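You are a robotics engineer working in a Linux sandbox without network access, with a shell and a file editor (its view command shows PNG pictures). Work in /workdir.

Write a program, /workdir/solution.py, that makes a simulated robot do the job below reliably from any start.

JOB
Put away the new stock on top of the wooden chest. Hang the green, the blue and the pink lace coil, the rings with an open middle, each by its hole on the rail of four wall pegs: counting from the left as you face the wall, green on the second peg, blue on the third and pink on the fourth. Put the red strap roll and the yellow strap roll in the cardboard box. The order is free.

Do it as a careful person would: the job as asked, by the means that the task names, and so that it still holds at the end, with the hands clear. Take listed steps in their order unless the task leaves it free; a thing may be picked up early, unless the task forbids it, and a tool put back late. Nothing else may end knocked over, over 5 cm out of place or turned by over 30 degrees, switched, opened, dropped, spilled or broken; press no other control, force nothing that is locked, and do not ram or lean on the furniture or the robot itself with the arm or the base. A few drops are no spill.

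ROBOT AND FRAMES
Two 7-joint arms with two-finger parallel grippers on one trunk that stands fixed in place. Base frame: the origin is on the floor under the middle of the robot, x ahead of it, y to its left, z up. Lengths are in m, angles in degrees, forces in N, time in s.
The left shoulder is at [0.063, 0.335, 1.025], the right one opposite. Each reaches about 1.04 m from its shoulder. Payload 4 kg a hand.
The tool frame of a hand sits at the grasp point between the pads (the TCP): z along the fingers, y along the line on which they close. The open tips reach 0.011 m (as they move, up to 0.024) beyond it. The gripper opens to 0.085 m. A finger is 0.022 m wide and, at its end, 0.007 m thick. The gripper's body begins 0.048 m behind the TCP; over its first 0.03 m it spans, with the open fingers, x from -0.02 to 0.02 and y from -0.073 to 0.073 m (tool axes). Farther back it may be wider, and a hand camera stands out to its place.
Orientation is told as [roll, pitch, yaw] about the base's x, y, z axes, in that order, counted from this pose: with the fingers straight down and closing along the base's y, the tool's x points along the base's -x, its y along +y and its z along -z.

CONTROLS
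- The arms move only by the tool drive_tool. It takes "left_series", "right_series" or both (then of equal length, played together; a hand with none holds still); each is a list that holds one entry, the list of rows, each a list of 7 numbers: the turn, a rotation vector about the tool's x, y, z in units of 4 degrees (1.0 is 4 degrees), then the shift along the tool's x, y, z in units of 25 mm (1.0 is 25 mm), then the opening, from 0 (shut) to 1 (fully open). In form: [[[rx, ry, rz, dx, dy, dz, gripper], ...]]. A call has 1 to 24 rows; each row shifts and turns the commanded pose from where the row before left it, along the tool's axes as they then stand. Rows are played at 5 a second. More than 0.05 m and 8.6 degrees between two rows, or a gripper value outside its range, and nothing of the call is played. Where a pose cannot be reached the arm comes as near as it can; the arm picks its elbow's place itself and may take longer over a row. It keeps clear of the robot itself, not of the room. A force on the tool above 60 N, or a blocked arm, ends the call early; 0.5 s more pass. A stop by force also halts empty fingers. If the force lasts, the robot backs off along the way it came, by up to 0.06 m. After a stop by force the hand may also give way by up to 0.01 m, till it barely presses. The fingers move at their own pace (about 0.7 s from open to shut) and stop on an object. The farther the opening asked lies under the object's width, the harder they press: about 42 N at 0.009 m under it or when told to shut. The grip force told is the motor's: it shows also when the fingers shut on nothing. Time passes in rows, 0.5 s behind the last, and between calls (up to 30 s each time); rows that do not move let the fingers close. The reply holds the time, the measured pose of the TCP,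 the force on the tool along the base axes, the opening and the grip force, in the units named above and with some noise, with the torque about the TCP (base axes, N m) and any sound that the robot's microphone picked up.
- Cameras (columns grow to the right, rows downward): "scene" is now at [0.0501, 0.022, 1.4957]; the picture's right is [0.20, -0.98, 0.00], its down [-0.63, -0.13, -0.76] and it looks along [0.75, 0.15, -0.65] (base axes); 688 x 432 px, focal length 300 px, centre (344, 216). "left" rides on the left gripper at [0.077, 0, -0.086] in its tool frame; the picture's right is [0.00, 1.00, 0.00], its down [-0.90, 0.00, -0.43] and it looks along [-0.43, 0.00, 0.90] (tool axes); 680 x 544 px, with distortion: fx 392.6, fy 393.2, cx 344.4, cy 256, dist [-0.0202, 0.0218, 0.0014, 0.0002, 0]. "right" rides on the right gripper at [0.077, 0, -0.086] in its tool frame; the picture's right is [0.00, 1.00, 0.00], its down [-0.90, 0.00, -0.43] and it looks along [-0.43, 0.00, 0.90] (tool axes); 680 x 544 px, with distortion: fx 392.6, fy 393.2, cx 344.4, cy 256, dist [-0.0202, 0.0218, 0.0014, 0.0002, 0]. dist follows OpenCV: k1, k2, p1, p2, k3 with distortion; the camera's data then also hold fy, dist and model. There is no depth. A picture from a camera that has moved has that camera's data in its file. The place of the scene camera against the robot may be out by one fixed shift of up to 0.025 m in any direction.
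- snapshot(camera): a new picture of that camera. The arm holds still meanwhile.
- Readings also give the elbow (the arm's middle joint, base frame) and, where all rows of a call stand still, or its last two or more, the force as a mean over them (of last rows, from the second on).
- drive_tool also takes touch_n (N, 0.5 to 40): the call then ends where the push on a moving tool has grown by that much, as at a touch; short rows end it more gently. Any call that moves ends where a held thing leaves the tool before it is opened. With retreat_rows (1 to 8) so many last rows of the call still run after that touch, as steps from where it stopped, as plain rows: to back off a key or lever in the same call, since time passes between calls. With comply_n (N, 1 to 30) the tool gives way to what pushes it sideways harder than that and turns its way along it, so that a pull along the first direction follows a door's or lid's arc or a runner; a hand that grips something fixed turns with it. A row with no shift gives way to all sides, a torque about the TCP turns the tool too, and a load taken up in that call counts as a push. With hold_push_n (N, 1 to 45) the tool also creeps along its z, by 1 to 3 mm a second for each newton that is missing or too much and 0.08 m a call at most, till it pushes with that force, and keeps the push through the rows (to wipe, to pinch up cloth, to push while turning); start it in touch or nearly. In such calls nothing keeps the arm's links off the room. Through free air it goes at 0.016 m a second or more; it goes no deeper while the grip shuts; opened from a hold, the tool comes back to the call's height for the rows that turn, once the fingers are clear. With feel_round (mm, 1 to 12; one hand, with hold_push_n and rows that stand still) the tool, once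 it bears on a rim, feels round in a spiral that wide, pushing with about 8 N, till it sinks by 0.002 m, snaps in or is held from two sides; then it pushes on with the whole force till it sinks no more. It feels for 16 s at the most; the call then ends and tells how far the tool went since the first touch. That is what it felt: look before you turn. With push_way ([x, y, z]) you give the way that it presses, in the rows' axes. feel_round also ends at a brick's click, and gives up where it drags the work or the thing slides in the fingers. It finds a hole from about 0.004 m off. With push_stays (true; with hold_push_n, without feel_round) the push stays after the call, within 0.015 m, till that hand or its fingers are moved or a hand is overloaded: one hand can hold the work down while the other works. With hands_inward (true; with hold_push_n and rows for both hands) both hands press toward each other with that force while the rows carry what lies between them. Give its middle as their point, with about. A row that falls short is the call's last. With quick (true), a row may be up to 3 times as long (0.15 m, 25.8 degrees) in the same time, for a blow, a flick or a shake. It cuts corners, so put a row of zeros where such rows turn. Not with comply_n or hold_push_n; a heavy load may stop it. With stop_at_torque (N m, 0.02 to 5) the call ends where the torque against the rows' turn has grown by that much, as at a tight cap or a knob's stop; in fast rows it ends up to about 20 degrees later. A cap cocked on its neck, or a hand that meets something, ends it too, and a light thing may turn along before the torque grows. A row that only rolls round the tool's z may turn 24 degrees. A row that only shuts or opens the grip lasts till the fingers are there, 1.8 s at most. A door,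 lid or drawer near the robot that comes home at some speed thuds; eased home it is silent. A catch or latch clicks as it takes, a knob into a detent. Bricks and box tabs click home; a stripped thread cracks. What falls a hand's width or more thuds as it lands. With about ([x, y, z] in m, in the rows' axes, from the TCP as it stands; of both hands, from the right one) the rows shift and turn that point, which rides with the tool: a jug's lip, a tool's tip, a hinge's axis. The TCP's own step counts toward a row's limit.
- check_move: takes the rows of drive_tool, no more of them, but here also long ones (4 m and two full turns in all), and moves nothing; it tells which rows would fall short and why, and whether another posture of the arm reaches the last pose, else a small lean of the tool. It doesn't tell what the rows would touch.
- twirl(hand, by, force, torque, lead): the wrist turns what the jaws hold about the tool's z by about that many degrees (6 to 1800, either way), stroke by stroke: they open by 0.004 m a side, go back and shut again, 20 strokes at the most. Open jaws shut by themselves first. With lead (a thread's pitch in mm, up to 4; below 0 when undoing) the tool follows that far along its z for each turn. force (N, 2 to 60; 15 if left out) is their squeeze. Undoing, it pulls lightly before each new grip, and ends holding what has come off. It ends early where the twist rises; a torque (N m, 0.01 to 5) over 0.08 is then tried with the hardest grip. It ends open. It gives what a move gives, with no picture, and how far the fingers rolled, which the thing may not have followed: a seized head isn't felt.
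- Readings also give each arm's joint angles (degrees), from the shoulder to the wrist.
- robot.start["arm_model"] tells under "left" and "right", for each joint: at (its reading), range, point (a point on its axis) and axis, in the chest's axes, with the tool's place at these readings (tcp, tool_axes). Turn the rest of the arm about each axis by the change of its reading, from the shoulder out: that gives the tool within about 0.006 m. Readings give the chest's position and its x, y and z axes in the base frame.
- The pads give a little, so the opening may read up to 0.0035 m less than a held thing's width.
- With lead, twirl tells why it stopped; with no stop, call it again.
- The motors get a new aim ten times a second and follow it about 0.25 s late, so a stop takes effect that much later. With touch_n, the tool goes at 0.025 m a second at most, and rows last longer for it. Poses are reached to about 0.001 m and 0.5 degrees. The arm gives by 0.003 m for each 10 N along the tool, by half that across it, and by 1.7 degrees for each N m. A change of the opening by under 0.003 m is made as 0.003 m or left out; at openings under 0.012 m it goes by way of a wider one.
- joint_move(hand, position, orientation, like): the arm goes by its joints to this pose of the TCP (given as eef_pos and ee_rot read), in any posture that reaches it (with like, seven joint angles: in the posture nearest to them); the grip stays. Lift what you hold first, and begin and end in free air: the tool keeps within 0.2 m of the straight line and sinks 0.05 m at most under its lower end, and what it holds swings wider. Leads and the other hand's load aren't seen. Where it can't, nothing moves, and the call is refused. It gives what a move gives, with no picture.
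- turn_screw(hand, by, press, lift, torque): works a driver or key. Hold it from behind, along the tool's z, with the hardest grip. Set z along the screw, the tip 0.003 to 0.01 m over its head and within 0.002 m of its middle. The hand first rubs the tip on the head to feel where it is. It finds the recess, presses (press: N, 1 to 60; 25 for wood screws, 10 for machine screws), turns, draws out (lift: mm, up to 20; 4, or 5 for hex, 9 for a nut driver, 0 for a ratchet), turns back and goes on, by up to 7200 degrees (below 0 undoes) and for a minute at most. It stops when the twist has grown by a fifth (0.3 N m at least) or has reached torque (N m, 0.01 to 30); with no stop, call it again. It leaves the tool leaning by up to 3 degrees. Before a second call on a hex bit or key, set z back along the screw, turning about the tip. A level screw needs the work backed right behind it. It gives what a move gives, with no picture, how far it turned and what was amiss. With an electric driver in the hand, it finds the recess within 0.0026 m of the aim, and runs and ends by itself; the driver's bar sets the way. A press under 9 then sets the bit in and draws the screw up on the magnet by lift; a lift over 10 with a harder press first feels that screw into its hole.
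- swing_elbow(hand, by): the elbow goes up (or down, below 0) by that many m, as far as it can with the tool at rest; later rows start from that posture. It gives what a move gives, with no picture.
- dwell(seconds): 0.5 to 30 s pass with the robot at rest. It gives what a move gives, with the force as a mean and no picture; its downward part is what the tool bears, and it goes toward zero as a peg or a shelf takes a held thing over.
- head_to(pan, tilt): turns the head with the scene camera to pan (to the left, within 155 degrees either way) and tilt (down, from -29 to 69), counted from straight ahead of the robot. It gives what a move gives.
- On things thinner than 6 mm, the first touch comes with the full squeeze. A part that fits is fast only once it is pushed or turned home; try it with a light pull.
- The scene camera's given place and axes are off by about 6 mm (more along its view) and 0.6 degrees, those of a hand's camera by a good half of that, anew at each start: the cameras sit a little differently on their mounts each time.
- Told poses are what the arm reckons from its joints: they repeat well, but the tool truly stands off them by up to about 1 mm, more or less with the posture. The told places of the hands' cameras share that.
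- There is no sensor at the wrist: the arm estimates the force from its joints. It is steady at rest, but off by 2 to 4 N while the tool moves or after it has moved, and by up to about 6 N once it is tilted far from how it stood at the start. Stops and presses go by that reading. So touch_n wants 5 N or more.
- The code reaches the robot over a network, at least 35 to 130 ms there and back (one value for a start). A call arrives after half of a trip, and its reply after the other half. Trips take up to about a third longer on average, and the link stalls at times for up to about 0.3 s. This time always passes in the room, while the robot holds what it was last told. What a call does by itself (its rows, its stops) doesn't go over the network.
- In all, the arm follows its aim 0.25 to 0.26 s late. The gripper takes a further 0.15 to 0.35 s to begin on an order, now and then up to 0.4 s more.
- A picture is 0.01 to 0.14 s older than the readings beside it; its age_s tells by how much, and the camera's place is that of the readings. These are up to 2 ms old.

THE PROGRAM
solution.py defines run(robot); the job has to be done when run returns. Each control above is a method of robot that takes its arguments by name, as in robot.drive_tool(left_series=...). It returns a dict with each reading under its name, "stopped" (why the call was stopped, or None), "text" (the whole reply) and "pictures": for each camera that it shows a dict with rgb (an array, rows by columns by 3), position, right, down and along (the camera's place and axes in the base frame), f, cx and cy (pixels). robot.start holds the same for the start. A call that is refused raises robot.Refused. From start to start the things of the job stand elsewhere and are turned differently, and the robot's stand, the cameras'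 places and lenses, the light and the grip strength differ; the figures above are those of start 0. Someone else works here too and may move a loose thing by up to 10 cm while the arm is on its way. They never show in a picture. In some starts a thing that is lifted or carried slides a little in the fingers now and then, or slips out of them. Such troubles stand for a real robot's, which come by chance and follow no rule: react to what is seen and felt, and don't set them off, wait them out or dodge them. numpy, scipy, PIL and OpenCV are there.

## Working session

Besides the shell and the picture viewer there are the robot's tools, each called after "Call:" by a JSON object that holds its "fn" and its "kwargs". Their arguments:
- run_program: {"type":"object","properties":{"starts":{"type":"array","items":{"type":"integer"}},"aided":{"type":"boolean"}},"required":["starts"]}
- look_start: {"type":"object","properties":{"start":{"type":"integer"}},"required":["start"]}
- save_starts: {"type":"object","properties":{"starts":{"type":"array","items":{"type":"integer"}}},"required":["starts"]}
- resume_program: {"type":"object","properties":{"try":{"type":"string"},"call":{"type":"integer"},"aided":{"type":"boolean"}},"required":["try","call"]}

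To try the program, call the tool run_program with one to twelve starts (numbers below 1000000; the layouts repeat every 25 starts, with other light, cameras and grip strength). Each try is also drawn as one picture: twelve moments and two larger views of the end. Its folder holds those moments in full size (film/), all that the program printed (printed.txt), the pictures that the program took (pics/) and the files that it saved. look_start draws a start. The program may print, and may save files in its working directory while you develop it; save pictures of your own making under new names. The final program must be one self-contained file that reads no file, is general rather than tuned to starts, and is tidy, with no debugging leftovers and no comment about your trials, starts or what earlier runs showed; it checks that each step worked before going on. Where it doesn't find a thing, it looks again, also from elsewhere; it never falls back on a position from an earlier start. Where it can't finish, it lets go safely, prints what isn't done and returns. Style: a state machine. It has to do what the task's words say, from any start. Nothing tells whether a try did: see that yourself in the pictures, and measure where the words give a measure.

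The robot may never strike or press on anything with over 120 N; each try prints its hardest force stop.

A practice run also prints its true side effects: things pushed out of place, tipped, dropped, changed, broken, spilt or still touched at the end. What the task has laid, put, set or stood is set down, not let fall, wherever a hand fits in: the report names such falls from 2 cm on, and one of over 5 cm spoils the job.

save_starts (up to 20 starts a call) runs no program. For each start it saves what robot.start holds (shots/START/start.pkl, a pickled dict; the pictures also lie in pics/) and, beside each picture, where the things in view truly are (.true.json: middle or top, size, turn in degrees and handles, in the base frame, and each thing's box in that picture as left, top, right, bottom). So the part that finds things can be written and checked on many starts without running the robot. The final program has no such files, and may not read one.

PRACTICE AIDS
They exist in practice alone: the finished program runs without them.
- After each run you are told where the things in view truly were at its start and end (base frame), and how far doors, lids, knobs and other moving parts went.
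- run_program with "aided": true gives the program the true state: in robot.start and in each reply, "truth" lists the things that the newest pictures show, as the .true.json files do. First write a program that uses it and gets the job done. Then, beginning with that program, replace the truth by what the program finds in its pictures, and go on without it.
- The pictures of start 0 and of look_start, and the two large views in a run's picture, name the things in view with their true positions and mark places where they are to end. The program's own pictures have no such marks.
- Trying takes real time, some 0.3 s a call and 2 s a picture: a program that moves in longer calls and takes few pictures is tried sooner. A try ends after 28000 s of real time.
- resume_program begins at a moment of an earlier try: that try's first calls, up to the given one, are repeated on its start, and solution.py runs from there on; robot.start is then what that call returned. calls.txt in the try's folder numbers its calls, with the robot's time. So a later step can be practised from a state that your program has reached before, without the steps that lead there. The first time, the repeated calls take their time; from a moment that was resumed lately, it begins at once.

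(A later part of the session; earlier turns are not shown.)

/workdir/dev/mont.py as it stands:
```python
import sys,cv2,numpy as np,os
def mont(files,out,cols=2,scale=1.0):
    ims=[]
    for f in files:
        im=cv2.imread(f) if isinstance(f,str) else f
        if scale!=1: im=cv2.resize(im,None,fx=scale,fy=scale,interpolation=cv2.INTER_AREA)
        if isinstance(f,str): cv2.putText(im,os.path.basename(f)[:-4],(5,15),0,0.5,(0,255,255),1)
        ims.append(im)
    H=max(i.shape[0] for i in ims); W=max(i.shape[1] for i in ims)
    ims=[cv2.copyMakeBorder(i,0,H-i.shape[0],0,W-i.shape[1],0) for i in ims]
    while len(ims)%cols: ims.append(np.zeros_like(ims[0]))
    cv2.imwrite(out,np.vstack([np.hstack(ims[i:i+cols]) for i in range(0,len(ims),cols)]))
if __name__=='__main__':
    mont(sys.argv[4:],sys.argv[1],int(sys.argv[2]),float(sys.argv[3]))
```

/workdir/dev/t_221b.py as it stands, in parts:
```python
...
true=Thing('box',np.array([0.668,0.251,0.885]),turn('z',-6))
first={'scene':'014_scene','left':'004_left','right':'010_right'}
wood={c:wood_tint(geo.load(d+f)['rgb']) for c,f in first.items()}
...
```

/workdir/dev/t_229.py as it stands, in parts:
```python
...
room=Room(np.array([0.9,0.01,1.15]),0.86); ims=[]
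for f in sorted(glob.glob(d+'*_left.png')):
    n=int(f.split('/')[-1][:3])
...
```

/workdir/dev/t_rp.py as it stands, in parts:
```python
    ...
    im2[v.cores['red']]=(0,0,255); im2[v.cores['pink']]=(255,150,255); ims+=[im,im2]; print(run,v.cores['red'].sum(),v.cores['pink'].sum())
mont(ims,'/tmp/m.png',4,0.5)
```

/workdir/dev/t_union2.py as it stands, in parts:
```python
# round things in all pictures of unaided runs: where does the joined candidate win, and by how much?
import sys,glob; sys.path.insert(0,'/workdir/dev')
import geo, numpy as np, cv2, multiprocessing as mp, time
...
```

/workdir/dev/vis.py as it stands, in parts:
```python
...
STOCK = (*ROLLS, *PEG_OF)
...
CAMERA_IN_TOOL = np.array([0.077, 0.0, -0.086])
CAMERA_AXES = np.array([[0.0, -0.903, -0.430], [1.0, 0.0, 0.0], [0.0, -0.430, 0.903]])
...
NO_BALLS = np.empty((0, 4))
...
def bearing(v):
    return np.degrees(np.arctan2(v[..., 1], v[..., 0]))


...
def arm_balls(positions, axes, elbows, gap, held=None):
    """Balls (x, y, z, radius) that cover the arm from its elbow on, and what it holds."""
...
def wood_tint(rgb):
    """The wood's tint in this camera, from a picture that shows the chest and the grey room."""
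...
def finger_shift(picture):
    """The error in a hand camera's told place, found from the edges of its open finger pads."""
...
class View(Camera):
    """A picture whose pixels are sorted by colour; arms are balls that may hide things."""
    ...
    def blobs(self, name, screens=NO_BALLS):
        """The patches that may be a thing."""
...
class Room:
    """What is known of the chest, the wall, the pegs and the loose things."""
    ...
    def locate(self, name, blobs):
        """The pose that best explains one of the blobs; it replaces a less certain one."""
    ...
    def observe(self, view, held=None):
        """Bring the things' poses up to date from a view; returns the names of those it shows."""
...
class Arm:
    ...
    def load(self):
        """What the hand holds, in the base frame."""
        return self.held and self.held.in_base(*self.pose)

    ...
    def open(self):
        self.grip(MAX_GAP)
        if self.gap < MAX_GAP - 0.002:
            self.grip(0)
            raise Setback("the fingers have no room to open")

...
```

```bash
cd /workdir; cat dev/p1_vision.py
```

```text
# ------------------------------------------------------------------ pictures


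def disc(size):
    return cv2.getStructuringElement(cv2.MORPH_ELLIPSE, (size, size))


def opened(mask, size):
    """The mask without its parts that are narrower than size pixels."""
    return cv2.morphologyEx(mask.astype(np.uint8), cv2.MORPH_OPEN, disc(size)) > 0


def grown(mask, size):
    return cv2.dilate(mask.astype(np.uint8), disc(size)) > 0


def components(mask, min_area):
    """The largest connected parts of a mask, in order of size."""
    count, index, stats, _ = cv2.connectedComponentsWithStats(mask.astype(np.uint8))
    order = sorted(range(1, count), key=lambda i: -stats[i, cv2.CC_STAT_AREA])
    return [index == i for i in order[:8] if stats[i, cv2.CC_STAT_AREA] >= min_area]


def with_unions(masks):
    """The masks, and the first joined with the next ones near it: shade or a tie may part them."""
    near = [mask for mask in masks[1:] if (mask & grown(masks[0], 41)).any()]
    return masks + [np.any([masks[0], *near[:count]], axis=0) for count in (1, 2)[: len(near)]]


def pixels_of(mask):
    return np.argwhere(mask)[:, ::-1]


def hull_of(mask):
    return cv2.convexHull(pixels_of(mask).astype(np.int32)).reshape(-1, 2)


def log_colour(rgb):
    """Per pixel: the tint, which shade and exposure leave alone, and the log brightness."""
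    log = cv2.GaussianBlur(np.log(rgb.astype(np.float32) + 4), (0, 0), 0.9)
    return log[..., :2] - log[..., 1:], log.mean(axis=2)


def wood_tint(rgb):
    """The wood's tint in this camera, from a picture that shows the chest and the grey room."""
    tints = log_colour(rgb)[0].reshape(-1, 2)
    edges = np.linspace(-0.8, 0.8, 161)
    counts = cv2.GaussianBlur(np.histogram2d(*tints.T, bins=(edges, edges))[0], (0, 0), 2.5)
    to_grey = np.round(-100 * np.array(TINTS["grey"][1])).astype(int)
    paired = counts * np.roll(counts, to_grey, axis=(0, 1))
    wood = edges[list(np.unravel_index(paired.argmax(), paired.shape))]
    for _ in range(5):
        wood = np.median(tints[np.linalg.norm(tints - wood, axis=1) < 0.07], axis=0)
    return wood


def tint_distance(tints, pale, deep):
    """How far tints lie from the range between two others."""
    span = np.subtract(deep, pale)
    shares = np.clip((tints - pale) @ span / (span @ span), 0, 1)
    return np.linalg.norm(tints - pale - shares[..., None] * span, axis=-1)


@dataclass
class Blob:
    """A patch of one colour in a picture, with the part of its outline that nothing hides."""

    origin: np.ndarray
    ray: np.ndarray
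    pixel: float  # the angle that one pixel spans (radians)
    outline: np.ndarray  # for the box, rays along it; else the normals of planes that touch it
    whole: float  # that part's share
    area: int  # in pixels

    def grain(self, point):
        """How long a pixel is at a point."""
        return self.pixel * np.linalg.norm(point - self.origin)

    def pairs_with(self, other):
        """Whether the two are close views of one place, from different sides."""
        point = crossing([self.origin, other.origin], [self.ray, other.ray], 0.003)
        if point is None or np.linalg.norm(self.origin - other.origin) < 0.015:
            return False
        return max(self.grain(point), other.grain(point)) < 0.001

    def leeway(self, point):
        """How far the outline may be out at a point."""
        return 0.003 + 1.5 * self.grain(point)


class Camera:
    """The pinhole model of one picture; shift corrects the told place, along the camera's axes."""

    def __init__(self, picture, shift=(0.0, 0.0, 0.0)):
        told = np.column_stack([picture[key] for key in ("right", "down", "along")])
        self.axes = Rotation.from_matrix(told).as_matrix()
        self.origin = picture["position"] + self.axes @ shift
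        self.focal = np.array([picture["f"], picture.get("fy", picture["f"])])
        self.centre = np.array([picture["cx"], picture["cy"]])
        self.pixel = 1 / picture["f"]
        self.dist = np.array(picture.get("dist", np.zeros(5)), float)

    def flat(self, pixels):
        """Pixels as points on the plane one unit ahead of the lens."""
        bent = ((pixels - self.centre) / self.focal).reshape(-1, 1, 2)
        return cv2.undistortPoints(bent, np.eye(3), self.dist).reshape(-1, 2)

    def rays(self, pixels):
        flat = self.flat(pixels)
        return unit(np.column_stack([flat, np.ones(len(flat))]) @ self.axes.T)

    def pixels(self, local):
        """Pixels of points that are given in the camera's own frame."""
        x, y = local[..., 0] / local[..., 2], local[..., 1] / local[..., 2]
        k1, k2, p1, p2, k3 = self.dist
        r2 = x * x + y * y
        radial = 1 + r2 * (k1 + r2 * (k2 + r2 * k3))
        u = x * radial + 2 * p1 * x * y + p2 * (r2 + 2 * x * x)
        v = y * radial + 2 * p2 * x * y + p1 * (r2 + 2 * y * y)
        return np.stack([u, v], axis=-1) * self.focal + self.centre


def finger_shift(picture):
    """The error in a hand camera's told place, found from the edges of its open finger pads."""
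    half, inner, tip = FINGER_HALF_WIDTH, MAX_GAP / 2, tip_reach(MAX_GAP)
    ends = np.array(  # each edge runs with its brighter side on the right
        [
            [[0.010, inner + 0.006, tip - 0.0026], [0.010, inner + 0.001, tip - 0.0026]],
            [[0.004, inner, tip], [-0.004, inner, tip]],
            [[-half, inner, tip - 0.008], [-half, inner, tip - 0.034]],
            [[half, inner + 0.0013, tip - 0.034], [half, inner + 0.0013, tip - 0.008]],
            [[half, inner + 0.006, tip - 0.037], [half, inner + 0.002, tip - 0.037]],
        ]
    )
    ends = np.concatenate([ends, ends[:, ::-1] * [1, -1, 1]])
    local = (np.linspace(ends[:, 0], ends[:, 1], 8, axis=1) - CAMERA_IN_TOOL) @ CAMERA_AXES
    camera, brightness = Camera(picture), log_colour(picture["rgb"])[1]
    brighter = unit(np.diff(camera.pixels(local[:, [0, -1]]), axis=1))[..., ::-1] * [-1, 1]
    shift = np.zeros(3)
    for span, count, width in ((0.014, 21, 3.0), (0.002, 11, 1.5), (0.0004, 7, 1.5)):
        shifts = shift + grid(*[np.linspace(-span, span, count)] * 3)
        spots = camera.pixels(local - shifts[:, None, None])
        bright, dark = (
            map_coordinates(brightness, (spots + sign * width * brighter).T[::-1], order=1).T
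            for sign in (1, -1)
        )
        shift = shifts[np.tanh(bright - dark).sum(axis=(1, 2)).argmax()]
    return shift


class View(Camera):
    """A picture whose pixels are sorted by colour; arms are balls that may hide things."""

    def __init__(self, picture, shift, wood, arms):
        super().__init__(picture, shift)
        tints = log_colour(picture["rgb"])[0] - wood
        self.distance = {name: tint_distance(tints, *ends) for name, ends in TINTS.items()}
        self.nearest = np.min(list(self.distance.values()), axis=0)
        self.warmth = tints @ TINTS["box"][1]
        self.cores = {name: opened(self.has(name, 0.15), 3) for name in ROUND}
        self.arms = arms

    def has(self, name, within):
        return (self.distance[name] <= self.nearest) & (self.distance[name] < within)

    def hidden(self, rays, screens=NO_BALLS):
        """Which rays run into an arm, or into one of these further balls."""
        balls = np.concatenate([self.arms, screens])
        centres, radii = balls[:, :3] - self.origin, balls[:, 3]
        squares, along = np.sum(centres**2, axis=1), rays @ centres.T
        hit = (along > 0) & (squares - along**2 < (radii + 0.002) ** 2) & (squares > radii**2)
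        return hit.any(axis=1)

    def covered(self, *names):
        """Where the frame, or a thing of another colour than these, may cut an outline short."""
        covered = np.any([core for name, core in self.cores.items() if name not in names], axis=0)
        covered[[0, -1], :] = covered[:, [0, -1]] = True
        return grown(covered, 7)

    def blobs(self, name, screens=NO_BALLS):
        """The patches that may be a thing."""
        if name == "box":
            return self.box_blobs()
        blobs = self.round_blobs([name], screens)
        if name == "red":  # in a sheen, much of it passes for pink
            blobs += self.round_blobs(["red", "pink"], screens)
        return blobs

    def box_blobs(self):
        """The patches whose tint is that of cardboard, also when set against the wood nearby."""
        cardboard, wood = opened(self.has("box", 0.12), 5), self.has("wood", 0.12)
        for patch in components(cardboard, 150):
            if (beside := grown(patch, 21) & wood).any():
                low, high = np.median(self.warmth[beside]), np.median(self.warmth[patch])
                cardboard[patch] = self.warmth[patch] > low + 0.4 * (high - low)
        masks = with_unions(components(opened(cardboard, 5), 150))
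        bare = grown(opened(wood | self.has("grey", 0.2), 3), 9)
        return [self.straight_blob(mask, self.covered() | ~bare) for mask in masks]

    def round_blobs(self, names, screens):
        """The patches of these colours that have a fair share of the first."""
        vivid = np.min([self.distance[plain] for plain in ("wood", "grey", "box")], axis=0)
        half_way = np.minimum(cv2.dilate(vivid, disc(7)) / 2, 0.24)
        tinted = np.any([self.distance[name] < vivid for name in names], 0) & (vivid > half_way)
        core, covered = np.any([self.cores[name] for name in names], 0), self.covered(*names)
        masks = [patch & tinted for patch in with_unions(components(grown(core, 7), 90))]
        masks = [mask for mask in masks if mask.any() and self.share(names[0], mask) > 1 / 3]
        return [self.round_blob(mask, covered, screens) for mask in masks]

    def share(self, name, mask):
        """How much of a colour and its look-alike, within a mask's outline, is that colour."""
        inside = cv2.fillConvexPoly(np.zeros(mask.shape, np.uint8), hull_of(mask), 1) > 0
        own = self.cores[name] & inside
        return own.sum() / ((own | self.cores[LOOK_ALIKE.get(name, name)] & inside).sum() + 1)

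    def straight_blob(self, mask, covered):
        border = cv2.polylines(np.zeros(mask.shape, np.uint8), [hull_of(mask)], True, 1)
        spots = pixels_of(border)[::3]
        rays = self.rays(spots)
        free = (grown(mask, 5) & ~covered)[spots[:, 1], spots[:, 0]] & ~self.hidden(rays)
        middle = unit(rays.mean(axis=0))
        return Blob(self.origin, middle, self.pixel, rays[free], free.mean(), mask.sum())

    def round_blob(self, mask, covered, screens):
        hull, ways = hull_of(mask), compass(48)[:, :2]
        extents = self.flat(hull) @ ways.T
        spots = hull[extents.argmax(axis=0)]
        rays = self.rays(spots)
        free = ~covered[spots[:, 1], spots[:, 0]] & ~self.hidden(rays, screens)
        normals = unit(np.column_stack([ways, -extents.max(axis=0)]) @ self.axes.T)
        middle = unit(rays.mean(axis=0))
        return Blob(self.origin, middle, self.pixel, normals[free], free.mean(), mask.sum())

    def chest_back(self, top):
        """The middle of the rear edge of the chest's top, which lies at the wall."""
        chest = components(opened(self.has("wood", 0.12), 3), 2000)
        if not chest:
            raise Setback("the chest is not in view")
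        columns = np.flatnonzero(chest[0].any(axis=0))
        edge = np.column_stack([columns, chest[0][:, columns].argmax(axis=0)])
        points = on_plane(self.origin, self.rays(edge), UP * top)
        return np.median(points[points[:, 0] > np.percentile(points[:, 0], 60) - 0.03], axis=0)

    def rail_mask(self, back):
        """The rail with its pegs: the wood on the wall above the chest's rear edge."""
        wooden = opened(self.distance["wood"] < self.distance["grey"], 3)
        points = on_plane(self.origin, self.rays(pixels_of(wooden)), back, AHEAD)
        _, left, height = (points - back).T
        wooden[wooden] = (height > 0.09) & (np.abs(left) < CHEST_WIDTH / 2 + 0.1)
        parts = components(wooden, 500)
        if not parts:
            raise Setback("the rail is not in view")
        return parts[0]

    def rail_middle(self, top):
        back = self.chest_back(top)
        points = on_plane(self.origin, self.rays(pixels_of(self.rail_mask(back))), back, AHEAD)
        return np.percentile(points, (2, 98), axis=0).mean(axis=0)

    def true_origin(self, things):
        """Where the lens really is, going by things whose places are known."""
        centres, rays = [], []
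        for thing in things:
            blobs = [] if thing.name == "box" else self.blobs(thing.name)
            if blobs:
                toward = thing.centre - self.origin
                centres.append(thing.centre)
                rays.append(max((blob.ray for blob in blobs), key=toward.dot))
        origin = crossing(centres, rays, 0.008) if len(rays) > 2 else None
        if origin is None or np.linalg.norm(origin - self.origin) > 0.07:
            raise Setback("the head's picture doesn't match the hands'")
        return origin

    def peg_rays(self, back):
        """Rays to the tips of the pegs, in a view from above where they stand out of the rail."""
        rail = self.rail_mask(back)
        board = grown(opened(rail, 23), 5)
        outside = cv2.distanceTransform((~board).astype(np.uint8), cv2.DIST_L2, 5)
        inside = cv2.distanceTransform(rail.astype(np.uint8), cv2.DIST_L2, 5)
        rays = []
        for peg in components(rail & ~board, 60):
            spots, lengths, radius = pixels_of(peg), outside[peg], inside[peg].max()
            if lengths.max() > 2 * radius and not (peg[:, [0, -1]].any() or peg[[0, -1]].any()):
                tip = spots[lengths > lengths.max() - 1.6 * radius].mean(axis=0)
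                rays.append(self.rays(tip)[0])
        return [ray for ray in rays if not self.hidden(ray[None])[0]]


def top_height(views):
    """The height of the chest's top, from the things on it that several views show."""
    heights = []
    for name in ROUND:
        blobs = [blob for view in views for blob in view.blobs(name)[:1] if blob.whole > 0.8]
        centre = crossing([blob.origin for blob in blobs], [blob.ray for blob in blobs], 0.006)
        if centre is not None:
            heights.append(centre[2] - (RIDGE if name in PEG_OF else SHAPES[name][2]))
    for lowest in sorted(heights):
        alike = [height for height in heights if lowest <= height < lowest + 0.006]
        if len(alike) > 1:
            return np.mean(alike)
    raise Setback("the things on the chest are not clearly seen")


# -------------------------------------------------------------------- things


@dataclass
class Thing:
    """A thing of known shape at a pose; its z axis points from its underside to its top."""

    name: str
    centre: np.ndarray
    axes: np.ndarray
    misfit: float = 0.0  # the mean gap between its outline and that in the picture
    doubt: float = 0.0  # how far its told place may be out
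    blobs: tuple = ()  # those that it was fitted to, the newest first

    @property
    def half(self):
        return np.array(SHAPES[self.name])

    @property
    def lean(self):
        return np.degrees(np.arccos(min(1.0, abs(self.axes[2, 2]))))

    def local(self, points):
        return (points - self.centre) @ self.axes

    def in_tool(self, position, axes):
        return Thing(self.name, (self.centre - position) @ axes, axes.T @ self.axes)

    def in_base(self, position, axes):
        return Thing(self.name, position + axes @ self.centre, axes @ self.axes)

    def balls(self):
        """Balls (x, y, z, radius) along its rim."""
        if self.name == "box":
            ways = compass(160)
            rim, radius = (ways / np.abs(ways).max(axis=1, keepdims=True) + UP) * self.half, 0.006
        else:
            rim, radius = compass(15) * (self.half - self.half[2]), self.half[2]
        return np.column_stack([self.centre + rim @ self.axes.T, np.full(len(rim), radius)])

    def extent(self, directions):
        """How far it reaches from its centre along unit directions."""
        length, width, height = self.half
        if self.name == "box":
            return np.abs(directions @ self.axes) @ self.half
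        x, y, z = np.moveaxis(directions @ self.axes, -1, 0)[..., None]
        insets, levels = COIL_SIDE.T if self.name in PEG_OF else (0, np.array([0, 2 * height]))
        reach = np.hypot(x * (length - insets), y * (width - insets)) + z * (levels - height)
        return reach.max(axis=-1)

    def offset(self, other):
        """How far its outline lies from that of another pose of it."""
        ways = compass(24)
        shift = ways @ (self.centre - other.centre)
        return np.abs(shift + self.extent(ways) - other.extent(ways)).max()

    def overhang(self, blob):
        """How far it stands out beyond each part of a blob's outline."""
        if self.name != "box":
            return blob.outline @ (self.centre - blob.origin) + self.extent(blob.outline)
        normals = unit(np.cross(blob.outline[:, None], self.axes.T))
        return (self.extent(normals) - np.abs(normals @ (self.centre - blob.origin))).min(axis=1)

    def explains(self, blob):
        """Whether it would show as this blob, but for the errors of the cameras."""
        return np.abs(self.overhang(blob)).mean() < blob.leeway(self.centre)

    def covers(self, blob):
        """Whether the blob is only a part of it."""
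        return (self.overhang(blob) > -blob.leeway(self.centre)).all()

    def fitted(self, blob, shifts, turns, frame=np.eye(3), earlier=()):
        """The nearby pose that best matches a blob, and any earlier ones; None if none does.

        shifts and turns tell by how much it may move along and about the axes of frame.
        """
        pixel, blobs = blob.grain(self.centre), (blob, *earlier)
        if len(blob.outline) < 10 or blob.area * pixel**2 < 0.5 * np.prod(self.half[:2]):
            return None
        scale = np.array([*shifts, *np.radians(turns), 0.5])  # the last is the blur, in pixels

        def moved(x):
            shift, rotation = (x * scale)[:6].reshape(2, 3) @ frame.T
            axes = Rotation.from_rotvec(rotation).as_matrix() @ self.axes
            return Thing(self.name, self.centre + shift, axes)

        def gaps(x):
            thing, blur = moved(x), 1 + x[6] * scale[6]
            return np.concatenate([thing.overhang(b) - blur * b.grain(thing.centre) for b in blobs])

        x = np.zeros(7)
        for noise in (0.03, 0.02, 0.01, 0.005, 0.003, 0.002, 0.0015, 0.0015, 0.0015):
            gap = gaps(x)
            slopes = np.column_stack([(gaps(x + 1e-3 * step) - gap) / 1e-3 for step in np.eye(7)])
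            weighted = slopes.T / (noise**2 + gap**2)
            covariance = np.linalg.inv(weighted @ slopes + np.eye(7))
            x = x - covariance @ (weighted @ gap + x)
        strain = 0.0002 * np.maximum(np.abs(x) - 2, 0).sum()
        misfit = np.minimum(np.abs(gaps(x)), 0.006).mean() + strain
        if misfit > (0.0008 + pixel if self.name == "box" else MISFIT):
            return None
        leverage = np.einsum("ni,ij,jn->n", slopes, covariance, weighted)
        bulk = leverage <= np.percentile(leverage, 90)  # what only a few points tell is in doubt
        covariance = np.linalg.inv(weighted[:, bulk] @ slopes[bulk] + np.eye(7))
        spread = np.linalg.norm((np.sqrt(covariance.diagonal()) * scale)[:2])
        doubt = 4 * pixel / blob.whole + spread + 2 * misfit
        return replace(moved(x), misfit=misfit, doubt=doubt, blobs=blobs)


def lying(name, blob, floor, last):
    """Poses in which a thing that lies flat at the height floor would show as this blob."""
    length, width, height = SHAPES[name]
    centre = on_plane(blob.origin, blob.ray, UP * (floor + height))
    yaws = [0] if length == width else range(0, 180, 45)
    flips = [0, 180] if name in PEG_OF else [0]
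    guesses = [Thing(name, centre, turn("z", y) @ turn("x", flip)) for y, flip in grid(yaws, flips)]
    guesses += [last] if last and name == "box" else []
    return [pose for g in guesses if (pose := g.fitted(blob, (0.05, 0.05, 0.001), (0, 0, 40)))]


def propped(name, blob, floor, last):
    """Likewise for a thing that leans on something, lies on something or stands on edge."""
    centre = on_plane(blob.origin, blob.ray, UP * (floor + 0.03))
    poses = [(0, 0), (0, 180), *grid((0, 90, 180, 270), (35, 145)), *grid(range(0, 360, 60), [90])]
    guesses = [Thing(name, centre, turn("z", way) @ turn("y", lean)) for way, lean in poses]
    guesses += [last] if last else []
    trusted = last.blobs if last and last.misfit < 0.001 else ()
    earlier = [other for other in trusted if blob.pairs_with(other)][:2]
    fits = [g.fitted(blob, (0.05, 0.05, 0.01), (30, 30, 40), earlier=earlier) for g in guesses]
    return [pose for pose in fits if pose]
```

```bash
cd /workdir; cat dev/geo.py | head -60; cat dev/vis.py | head -30; cat dev/dbg.py; cat dev/build.sh; cat runs/042_start240/calls.txt | sed -n 1,56p; ls runs/042_start240/film
```

```text
import numpy as np,cv2,json
def load(path):
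    d=json.load(open(path+'.json')); d={k:(np.array(v) if isinstance(v,list) else v) for k,v in d.items()}
    d['rgb']=cv2.imread(path+'.png')[:,:,::-1].copy(); return d
def K(d): return np.array([[d['f'],0,d['cx']],[0,d.get('fy',d['f']),d['cy']],[0,0,1.]])
def ray(d,uv):
    uv=np.array(uv,float).reshape(-1,1,2)
    n=cv2.undistortPoints(uv,K(d),d.get('dist',np.zeros(5))).reshape(-1,2)
    r=n[:,:1]*d['right']+n[:,1:]*d['down']+d['along']
    return r/np.linalg.norm(r,axis=1,keepdims=True)
def proj(d,P):
    P=np.array(P,float).reshape(-1,3)-d['position']
    c=np.stack([P@d['right'],P@d['down'],P@d['along']],1)
    return cv2.projectPoints(c,np.zeros(3),np.zeros(3),K(d),d.get('dist',np.zeros(5)))[0].reshape(-1,2)
def tri(obs):
    A=np.zeros((3,3));b=np.zeros(3)
    for d,uv in obs:
        r=ray(d,uv)[0];M=np.eye(3)-np.outer(r,r);A+=M;b+=M@d['position']
    p=np.linalg.solve(A,b); return p,[np.round(proj(d,p)[0]-uv,1) for d,uv in obs]
def onz(d,uv,z,ax=2):
    r=ray(d,uv); return d['position']+r*((z-d['position'][ax])/r[:,ax])[:,None]
"""Hang three lace coils on their wall pegs and put two strap rolls in the box.

Job is a state machine. It measures the chest's top and the pegs, and then handles one thing at
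a time: survey, aim, grasp, and then hang it, box it or set it down where a better grasp can be
had. A thing that no hand fits round is first dragged into the open. A step that fails its check
raises Setback, which leads to a safe state and a new survey. What is done is read from pictures.

Lengths are in metres, angles in degrees and forces in newtons.
"""

import itertools
from collections import Counter
from contextlib import suppress
from dataclasses import dataclass, replace
from enum import Enum, auto

import cv2
import numpy as np
from scipy.ndimage import map_coordinates
from scipy.spatial.transform import Rotation

# ------------------------------------------------------------------- the job

PEG_OF = {"green": 1, "blue": 2, "pink": 3}  # counted from 0, from the left
ROLLS = ("red", "yellow")
STOCK = (*ROLLS, *PEG_OF)
ROUND = (*STOCK, "purple")  # the purple roll stays where it is

# Half length, half width and half height of each thing.
SHAPES = {


# ===== development only =====
import pickle as _pk, time as _time, traceback as _tb
_LOG = open("log.txt", "w")
def _log(*a):
    print(*a, file=_LOG, flush=True)
np.set_printoptions(precision=4, suppress=True, linewidth=220)
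def _fmt(t):
    return "%s %s yaw %.0f lean %.0f mf %.1f dbt %.1f" % (t.name, t.centre, bearing(t.axes[:, 0]) % 180, t.lean, t.misfit * 1e3, t.doubt * 1e3)
_N = [0]; _JOB = [None]; _TRUTH = [None]
_call = Link.call
def _lcall(self, control, **a):
    try:
        return _call(self, control, **a)
    finally:
        _N[0] += 1; r = self.reading
        h = a.get("hand") or ("left" if "left_series" in a else "right" if "right_series" in a else None)
        if h: _log("  #%d %.1f %s %s p %s rpy %s q %s F %s gap %s %s" % (_N[0], r["clock"], control[:5], h[0], r[h + "_eef_pos"], r[h + "_ee_rot"], [int(x) for x in r[h + "_joint angles"]], r[h + "_contact_force"], r[h + "_finger_gap"], r["stopped"] or ""))
        else: _log("  #%d %s %s" % (_N[0], control, a))
        if control == "snapshot": _TRUTH[0] = r.get("truth")
Link.call = _lcall
def _near(t):
    c = [x for x in (_TRUTH[0] or []) if "centre" in x and "drawer" not in x["name"]]
    if not c: return ""
    x = min(c, key=lambda x: np.linalg.norm(t.centre - x["centre"]))
    return " | true %s yaw %.0f tilt %s err %s" % (x["centre"], x["yaw"] % 180, x.get("tilt"), np.round((t.centre - x["centre"]) * 1e3, 1))
_obs = Room.observe
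def _lobs(self, view, *a, **k):
    before = dict(self.things); seen = _obs(self, view, *a, **k)
    for n in SHAPES:
        if n in seen: t = self.things[n]; _log("      seen", _fmt(t), "*" if before.get(n) is not t else "(kept)", _near(t))
    return seen
Room.observe = _lobs
_lih = Job.between_fingers
def _llih(self, *a):
    t = _lih(self, *a); w = t.in_base(*self.arm.pose)
    _log("      in hand", t.centre,  "level tilt %.0f" % level_tilt(t), "yaw %.0f" % (bearing(t.axes[:, 0]) % 180), _near(w)); return t
Job.between_fingers = _llih
for _n in ("grasp", "drag", "boxing", "hanging", "relay"):
    def _w(f, n):
        def g(self, *a):
            self.depth = getattr(self, "depth", 0) + 1; t0 = _time.time()
            try: p = f(self, *a)
            finally: self.depth -= 1
            if not self.depth:
                if not p: _log("      plan", n, None)
                else: _log("      plan %s cost %.1f %s %s heading %.0f tilt %.0f pull %s direct %s (%.1fs)" % (n, p.cost, p.arm.side if p.arm else "", p.position, bearing(p.axes[:, 1]) + 90, np.degrees(np.arctan2(p.axes[2, 0], -p.axes[2, 2])), p.pull, p.direct, _time.time() - t0))
            return p
        return g
    setattr(Planner, _n, _w(getattr(Planner, _n), _n))
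for _s in State:
    def _w(f, s):
        def g(self):
            _log("==", s.name, self.target, "call", _N[0])
            if s is State.SURVEY or s is State.AIM:
                _pk.dump(dict(origin=self.room.origin, rail=self.room.rail, axes=self.room.axes, pegs=self.room.pegs, things={k: vars(replace(v, blobs=())) for k, v in self.room.things.items()}, shift=self.shift, wood=self.wood, reading={k: v for k, v in self.link.reading.items() if k != "pictures"}), open("job_%03d.pkl" % _N[0], "wb"))
            try: return f(self)
            except Setback as e:
                _log("!! SETBACK", s.name, e); raise
            except Exception:
                _log(_tb.format_exc()); raise
            finally:
                if s in (State.FIND_PEGS, State.FEEL_TOP) and self.room: _log("   room", self.room.origin, self.room.heading, np.array(self.room.pegs).ravel(), self.shift)
        return g
    setattr(Job, _s.name.lower(), _w(getattr(Job, _s.name.lower()), _s))
#!/bin/bash
cd /workdir; cat dev/p0_head.py dev/p1_vision.py dev/p2_room.py dev/p3_job.py > dev/vis.py
if [ "$1" = final ]; then cp dev/vis.py solution.py; else cat dev/vis.py dev/dbg.py > solution.py; fi
python3 -m py_compile solution.py && wc -l solution.py
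1 5.6 s drive_tool
2 6.5 s drive_tool
3 6.6 s snapshot
4 10.2 s drive_tool
5 15.7 s drive_tool
6 16.8 s drive_tool
7 16.8 s snapshot
8 20.8 s drive_tool
9 21.9 s head_to
10 21.9 s snapshot
11 27.7 s drive_tool
12 27.7 s snapshot
13 29.8 s drive_tool
14 29.9 s snapshot
15 34.1 s drive_tool
16 37.7 s drive_tool
17 37.8 s snapshot
18 39.5 s drive_tool
19 39.6 s snapshot
20 43.0 s drive_tool
21 45.6 s joint_move
22 45.7 s snapshot
23 49.0 s drive_tool
24 52.5 s drive_tool
25 55.1 s drive_tool
26 56.8 s drive_tool
27 58.1 s drive_tool
28 60.3 s drive_tool
29 63.6 s drive_tool
30 63.7 s snapshot
31 70.0 s drive_tool
32 71.3 s drive_tool
33 71.4 s snapshot
34 74.0 s drive_tool
35 74.0 s snapshot
36 78.3 s drive_tool
37 78.4 s snapshot
38 81.1 s drive_tool
39 82.4 s drive_tool
40 84.1 s drive_tool
41 86.4 s drive_tool
42 88.5 s joint_move
43 89.7 s drive_tool
44 91.0 s joint_move
45 92.5 s drive_tool
46 92.5 s snapshot
47 97.6 s drive_tool
48 100.7 s drive_tool
49 102.7 s drive_tool
50 104.3 s drive_tool
51 105.7 s drive_tool
52 105.8 s snapshot
53 110.6 s drive_tool
54 110.6 s snapshot
55 116.6 s drive_tool
56 116.7 s snapshot
00_0s.png
01_22s.png
02_46s.png
03_64s.png
04_84s.png
05_111s.png
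06_131s.png
07_156s.png
08_187s.png
09_221s.png
10_262s.png
11_300s.png
```

```bash
cd /workdir; cat > dev/t_240.py <<'EOF'
import sys,glob; sys.path.insert(0,'/workdir/dev')
import geo, numpy as np, cv2
from vis import *; from mont import mont
np.set_printoptions(precision=4,suppress=True)
d='/workdir/runs/042_start240/pics/'
first=geo.load(d+'004_left'); wood=wood_tint(first['rgb']); shift=finger_shift(first); print(wood,shift)
room=Room(np.array([0.9,0.01,1.15]),0.86); ims=[]
for f in sorted(glob.glob(d+'*_left.png')):
    n=int(f.split('/')[-1][:3])
    if not (40<n<112): continue
    pic=geo.load(f[:-4]); v=View(pic,shift,wood,NO_BALLS); im=pic['rgb'][...,::-1].copy()
    # hand balls from the camera pose
    axes=np.column_stack([pic[k] for k in ('right','down','along')])@CAMERA_AXES.T
    pos=pic['position']-axes@CAMERA_IN_TOOL
    v.arms=arm_balls(pos,axes,pos-0.6*axes[:,2],0.075 if n in(60,97,99,102) else 0.085)
    print(n,pos, 'heading %.0f'%(bearing(axes[:,1])+90))
    for name in ('box','red','yellow'):
        B=v.blobs(name); old=room.things.get(name); p=room.locate(name,B)
        print('   ',name,[(int(b.area),round(b.whole,2)) for b in B],p and (p.centre,round(p.lean),round(bearing(p.axes[:,0])),round(p.misfit*1e3,1),round(p.doubt*1e3,1)), 'kept' if room.things.get(name) is old else '')
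    cv2.putText(im,str(n),(5,25),0,0.9,(0,255,255),2); ims.append(im)
mont(ims,'/tmp/m.png',4,0.55)
EOF
python3 dev/t_240.py
```

```text
[0.2361 0.2887] [-0.0009  0.0022  0.0075]
44 [0.8171 0.0303 0.9615] heading -10
    box [] None kept
    red [(18498, np.float64(1.0)), (18611, np.float64(1.0))] (array([0.8157, 0.0307, 0.8692]), 0, 0, np.float64(0.3), np.float64(3.1)) 
    yellow [] None kept
46 [0.8162 0.0306 0.9616] heading -10
    box [] None kept
    red [(18444, np.float64(1.0)), (18573, np.float64(1.0))] (array([0.8155, 0.0305, 0.8692]), 0, 0, np.float64(0.3), np.float64(3.0)) 
    yellow [] None kept
49 [0.8165 0.0295 0.8815] heading -10
    box [] None kept
    red [(54947, np.float64(0.83)), (55240, np.float64(0.9)), (57638, np.float64(0.56)), (58015, np.float64(0.35))] (array([0.8152, 0.0296, 0.8689]), 0, 0, np.float64(0.1), np.float64(3.1)) 
    yellow [] None kept
60 [0.7106 0.2517 0.9644] heading -79
    box [(31913, np.float64(0.48)), (18181, np.float64(0.0)), (910, np.float64(0.14))] (array([0.7336, 0.2897, 0.885 ]), 0, 41, np.float64(0.1), np.float64(4.9)) 
    red [(55289, np.float64(0.54)), (58318, np.float64(0.42)), (58771, np.float64(0.42))] (array([0.7104, 0.2529, 0.9469]), 10, -174, np.float64(1.3), np.float64(7.6)) 
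    yellow [(26, np.float64(0.0)), (11, np.float64(1.0))] None kept
68 [0.7106 0.2521 0.9646] heading -79
    box [(76405, np.float64(0.42)), (1980, np.float64(0.11)), (245, np.float64(0.78)), (178, np.float64(0.41)), (174, np.float64(0.56)), (156, np.float64(0.89)), (78385, np.float64(0.4)), (78630, np.float64(0.4))] (array([0.7339, 0.2895, 0.885 ]), 0, 41, np.float64(0.1), np.float64(5.6)) 
    red [(18972, np.float64(1.0)), (19039, np.float64(1.0))] (array([0.7111, 0.2522, 0.8731]), 0, 0, np.float64(0.5), np.float64(3.5)) 
    yellow [(25, np.float64(1.0)), (18, np.float64(1.0)), (27, np.float64(1.0)), (14, np.float64(1.0)), (16, np.float64(1.0)), (18, np.float64(0.69)), (13, np.float64(1.0))] None kept
74 [ 0.6541 -0.0528  0.9601] heading -10
    box [] None kept
    red [] None kept
    yellow [(17621, np.float64(1.0))] (array([ 0.6554, -0.0506,  0.8692]), 0, 0, np.float64(0.3), np.float64(3.1)) 
76 [ 0.6557 -0.05    0.961 ] heading -10
    box [] None kept
    red [] None kept
    yellow [(17416, np.float64(1.0))] (array([ 0.6556, -0.0506,  0.8693]), 0, 0, np.float64(0.4), np.float64(3.3)) 
86 [ 0.6249 -0.0973  0.9609] heading -10
    box [] None kept
    red [] None kept
    yellow [(17425, np.float64(1.0))] (array([ 0.6216, -0.0956,  0.869 ]), 0, 0, np.float64(0.4), np.float64(3.3)) 
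89 [ 0.6222 -0.0953  0.9626] heading -10
    box [] None kept
    red [(122, np.float64(0.0))] None kept
    yellow [(17137, np.float64(1.0))] (array([ 0.6218, -0.0956,  0.8691]), 0, 0, np.float64(0.3), np.float64(3.2)) 
91 [ 0.6226 -0.0959  0.8806] heading -10
    box [] None kept
    red [] None kept
    yellow [(50572, np.float64(0.6))] (array([ 0.6213, -0.0957,  0.8682]), 0, 0, np.float64(0.3), np.float64(3.5)) 
97 [0.7806 0.3142 0.9641] heading -3
    box [(26843, np.float64(0.43)), (15003, np.float64(0.08)), (522, np.float64(0.0)), (181, np.float64(0.7)), (27024, np.float64(0.43))] (array([0.7335, 0.2888, 0.8839]), 0, 41, np.float64(0.2), np.float64(5.4)) 
    red [(3248, np.float64(0.12)), (357, np.float64(0.0)), (3605, np.float64(0.0)), (4517, np.float64(0.38))] (array([0.7053, 0.2454, 0.872 ]), 0, 0, np.float64(3.4), np.float64(15.9)) 
    yellow [(52790, np.float64(0.54)), (21, np.float64(0.0)), (52811, np.float64(0.42))] (array([0.7793, 0.3163, 0.9455]), 34, 10, np.float64(1.1), np.float64(7.7)) 
99 [0.7734 0.3067 0.9644] heading -4
    box [(37339, np.float64(0.47)), (15298, np.float64(0.06)), (600, np.float64(0.04)), (536, np.float64(0.0))] (array([0.7337, 0.2887, 0.8833]), 0, 41, np.float64(0.1), np.float64(5.2)) 
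    red [(2590, np.float64(0.27)), (615, np.float64(0.0)), (3205, np.float64(0.04)), (2878, np.float64(0.54)), (656, np.float64(0.19)), (3534, np.float64(0.31))] (array([0.6871, 0.2353, 0.8865]), 51, 6, np.float64(2.3), np.float64(15.5)) 
    yellow [(51523, np.float64(0.44)), (29, np.float64(0.0)), (17, np.float64(0.0))] None kept
102 [0.7653 0.2991 0.9646] heading -4
    box [(44389, np.float64(0.48)), (15672, np.float64(0.04)), (954, np.float64(0.0)), (561, np.float64(0.0))] (array([0.7337, 0.289 , 0.8831]), 0, 41, np.float64(0.1), np.float64(5.0)) 
    red [(2056, np.float64(0.17)), (895, np.float64(0.08)), (2951, np.float64(0.06)), (2172, np.float64(0.52)), (935, np.float64(0.0)), (3107, np.float64(0.4))] None kept
    yellow [(51173, np.float64(0.46)), (34, np.float64(1.0)), (19, np.float64(0.0)), (15, np.float64(1.0)), (16, np.float64(0.0)), (51192, np.float64(0.31))] (array([0.7666, 0.2999, 0.8721]), 0, 0, np.float64(2.9), np.float64(14.9)) 
109 [0.7653 0.2992 0.963 ] heading -4
    box [(69840, np.float64(0.51)), (2547, np.float64(0.0)), (214, np.float64(0.64)), (203, np.float64(1.0)), (72387, np.float64(0.51)), (72601, np.float64(0.51))] (array([0.7334, 0.2885, 0.8839]), 0, 41, np.float64(0.1), np.float64(4.5)) 
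    red [(15512, np.float64(0.44)), (15871, np.float64(0.54))] (array([0.7064, 0.2518, 0.8714]), 0, 0, np.float64(0.6), np.float64(6.4)) 
    yellow [(20171, np.float64(1.0)), (69, np.float64(0.29)), (63, np.float64(0.0)), (35, np.float64(1.0)), (22, np.float64(0.21)), (26, np.float64(1.0)), (24, np.float64(1.0)), (26, np.float64(0.0)), (20206, np.float64(1.0)), (20230, np.float64(1.0))] (array([0.7654, 0.3   , 0.8887]), 9, -176, np.float64(0.6), np.float64(4.1)) 
```

View /tmp/m.png

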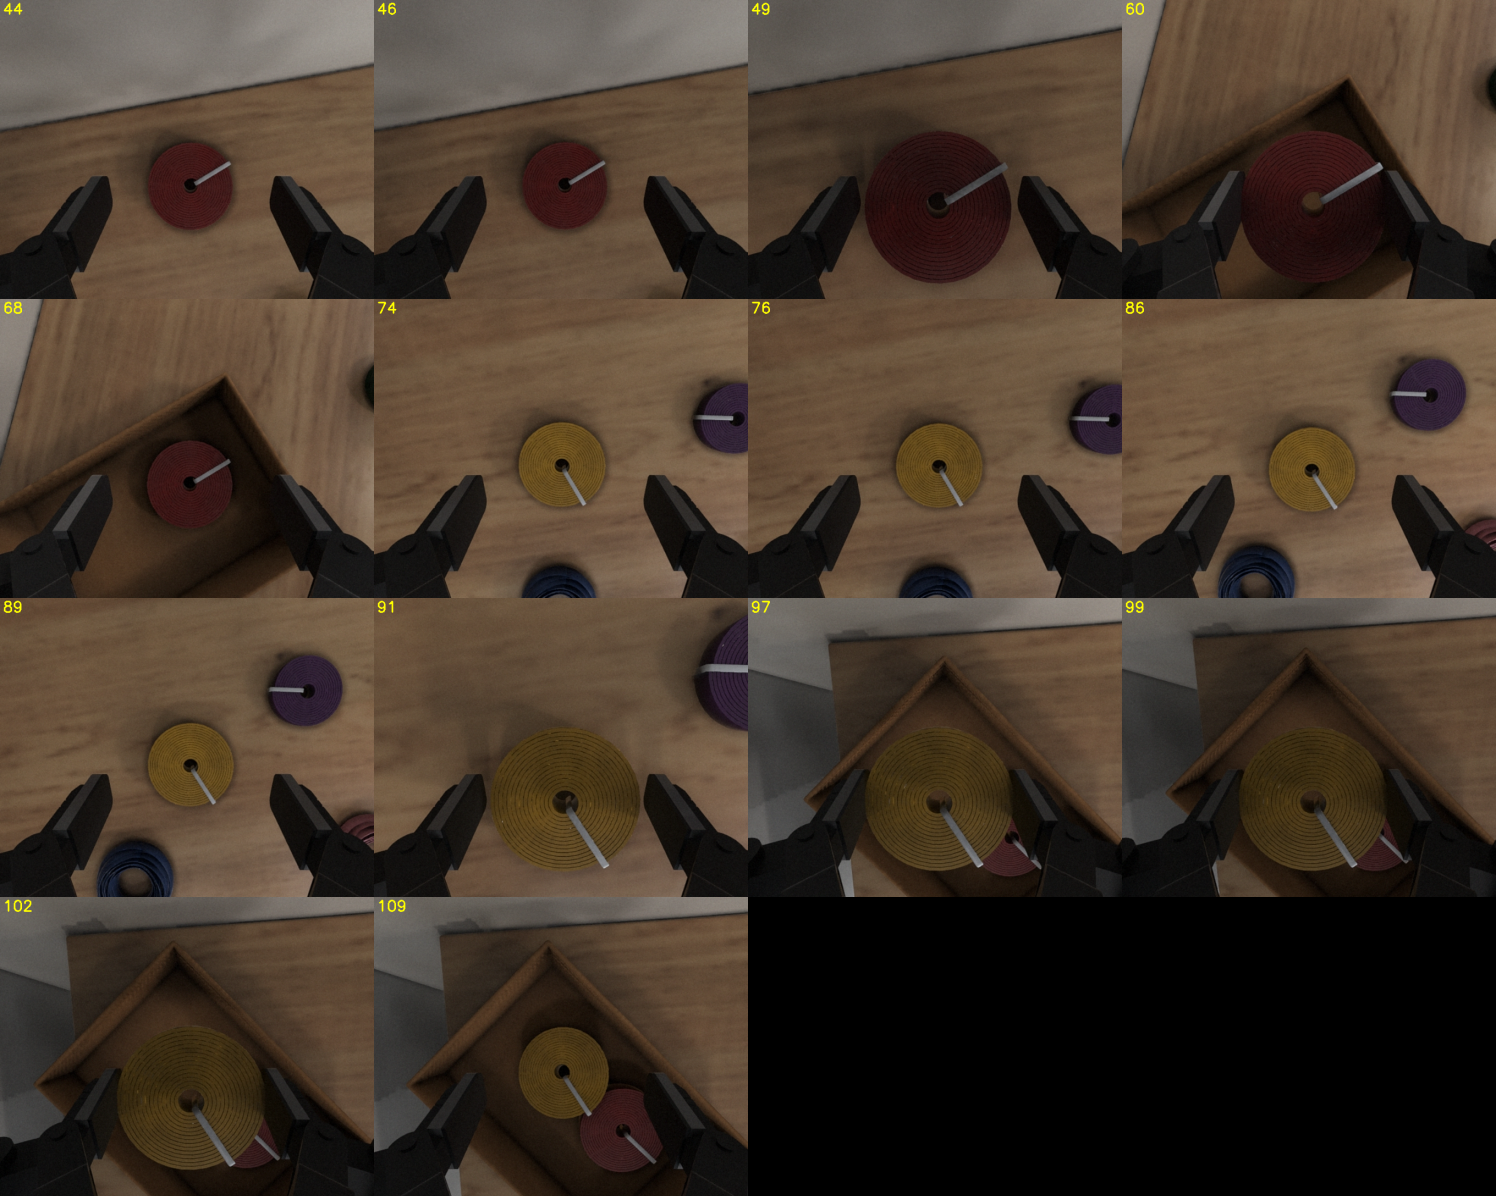

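```bash
cd /workdir; cat dev/t_alarm.py; for s in 236 237 238 239 242 245; do echo "-- $s"; cat runs/042_start$s/printed.txt; done; python3 dev/t_alarm.py 042_start236 042_start238 042_start239 042_start242
```

```text
# hover / lowest / next hover pictures wherever a descent was followed by a survey
import sys,glob,json,cv2,numpy as np; sys.path.insert(0,'/workdir/dev')
from mont import mont
ims=[]
for run in sys.argv[1:]:
    fs=sorted(glob.glob(f'/workdir/runs/{run}/pics/*.png'))[3:]
    z=[json.load(open(f[:-4]+'.json'))['position'][2] for f in fs]
    for i in range(1,len(fs)-2):
        if z[i]<1.012 and z[i-1]-z[i]>0.06 and z[i-1]<1.12 and 'scene' in fs[i+1]:
            for f in (fs[i-1],fs[i]):
                im=cv2.imread(f); cv2.putText(im,run[-3:]+' '+f.split('/')[-1][:-4],(5,35),0,1.2,(0,255,255),2); ims.append(im)
mont(ims,'/tmp/m.png',4,0.5)
-- 236
GRASP: the fingers met something on the way down
-- 237
GRASP: the red one is not between the fingers as it should be
-- 238
GRASP: the fingers met something on the way down
-- 239
BOX: stopped in row 4 (left hand): the held thing left the tool; the commanded pose is now the measured one
GRASP: the fingers met something on the way down
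HANG: stopped in row 3 (right hand): the held thing left the tool; the commanded pose is now the measured one
-- 242
GRASP: the fingers met something on the way down
-- 245
GRASP: stopped in row 4 (right hand): the held thing left the tool; the commanded pose is now the measured one
```

View /tmp/m.png

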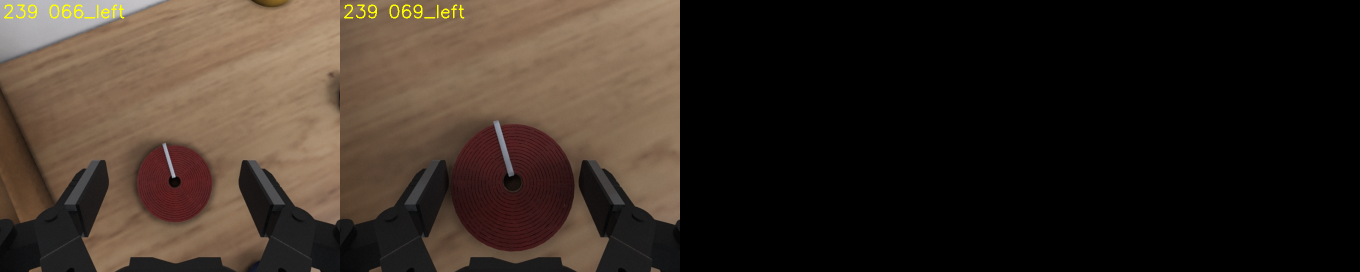

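```bash
cd /workdir; cat > dev/t_touch.py <<'EOF'
# hover, hover, (no low picture), scene: the place of the thing under the hand then, and at the next hover
import sys,glob,json,cv2,numpy as np; sys.path.insert(0,'/workdir/dev')
import geo; from vis import *; from mont import mont
np.set_printoptions(precision=3,suppress=True)
ims=[]
for run in sys.argv[1:]:
    fs=sorted(glob.glob(f'/workdir/runs/{run}/pics/*.png'))[3:]
    J=[json.load(open(f[:-4]+'.json')) for f in fs]
    z=[j['position'][2] for j in J]; cam=[f[:-4].split('_')[-1] for f in fs]
    cal={}
    for f,c in zip(fs,cam):
        if c not in cal and c!='scene': p=geo.load(f[:-4]); cal[c]=finger_shift(p),wood_tint(p['rgb'])
    def under(i):
        pic=geo.load(fs[i][:-4]); v=View(pic,*cal[cam[i]],NO_BALLS); room=Room(np.array([0.9,0.01,1.15]),0.86)
        room.over_chest=lambda *a,**k:True
        room.observe(v); return {n:t.centre for n,t in room.things.items() if n in STOCK}
    for i in range(2,len(fs)-2):
        near=cam[i]==cam[i-1]!='scene' and np.linalg.norm(np.subtract(J[i]['position'],J[i-1]['position']))<0.03 and z[i]<1.12
        if near and cam[i+1]=='scene':
            a,b=under(i),under(i+2)
            print(run,fs[i][-13:],{n:(a[n],b[n],round(np.linalg.norm(a[n]-b[n])*1e3)) for n in a if n in b})
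            prev=max(k for k in range(i) if cam[k]=='scene')
            for k in (prev,i,i+1,i+2):
                im=cv2.imread(fs[k])
                if cam[k]=='scene': im=cv2.resize(im[140:360,200:475],(680,544))
                cv2.putText(im,run[-3:]+' '+fs[k].split('/')[-1][:-4],(5,35),0,1.2,(0,255,255),2); ims.append(im)
mont(ims,'/tmp/m.png',4,0.5)
EOF
python3 dev/t_touch.py 042_start236 042_start238 042_start239 042_start242
```

```text
042_start236 /043_left.png {'red': (array([0.867, 0.029, 0.869]), array([0.885, 0.091, 0.869]), 64), 'yellow': (array([ 0.87 , -0.098,  0.869]), array([ 0.871, -0.097,  0.869]), 1)}
042_start236 /071_left.png {}
042_start238 /045_left.png {'red': (array([0.714, 0.027, 0.869]), array([0.702, 0.081, 0.869]), 56), 'green': (array([0.607, 0.105, 0.871]), array([0.602, 0.106, 0.871]), 5), 'blue': (array([ 0.602, -0.038,  0.881]), array([ 0.638, -0.075,  0.884]), 51)}
042_start238 /073_left.png {}
042_start238 /116_left.png {}
042_start239 /083_left.png {}
042_start239 /130_left.png {'red': (array([ 0.726, -0.002,  0.869]), array([0.731, 0.005, 0.869]), 9), 'yellow': (array([0.841, 0.206, 0.873]), array([0.844, 0.192, 0.869]), 15)}
042_start242 /068_left.png {}
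042_start242 075_right.png {'yellow': (array([ 0.851, -0.164,  0.869]), array([ 0.853, -0.096,  0.869]), 68)}
042_start242 /122_left.png {}
```

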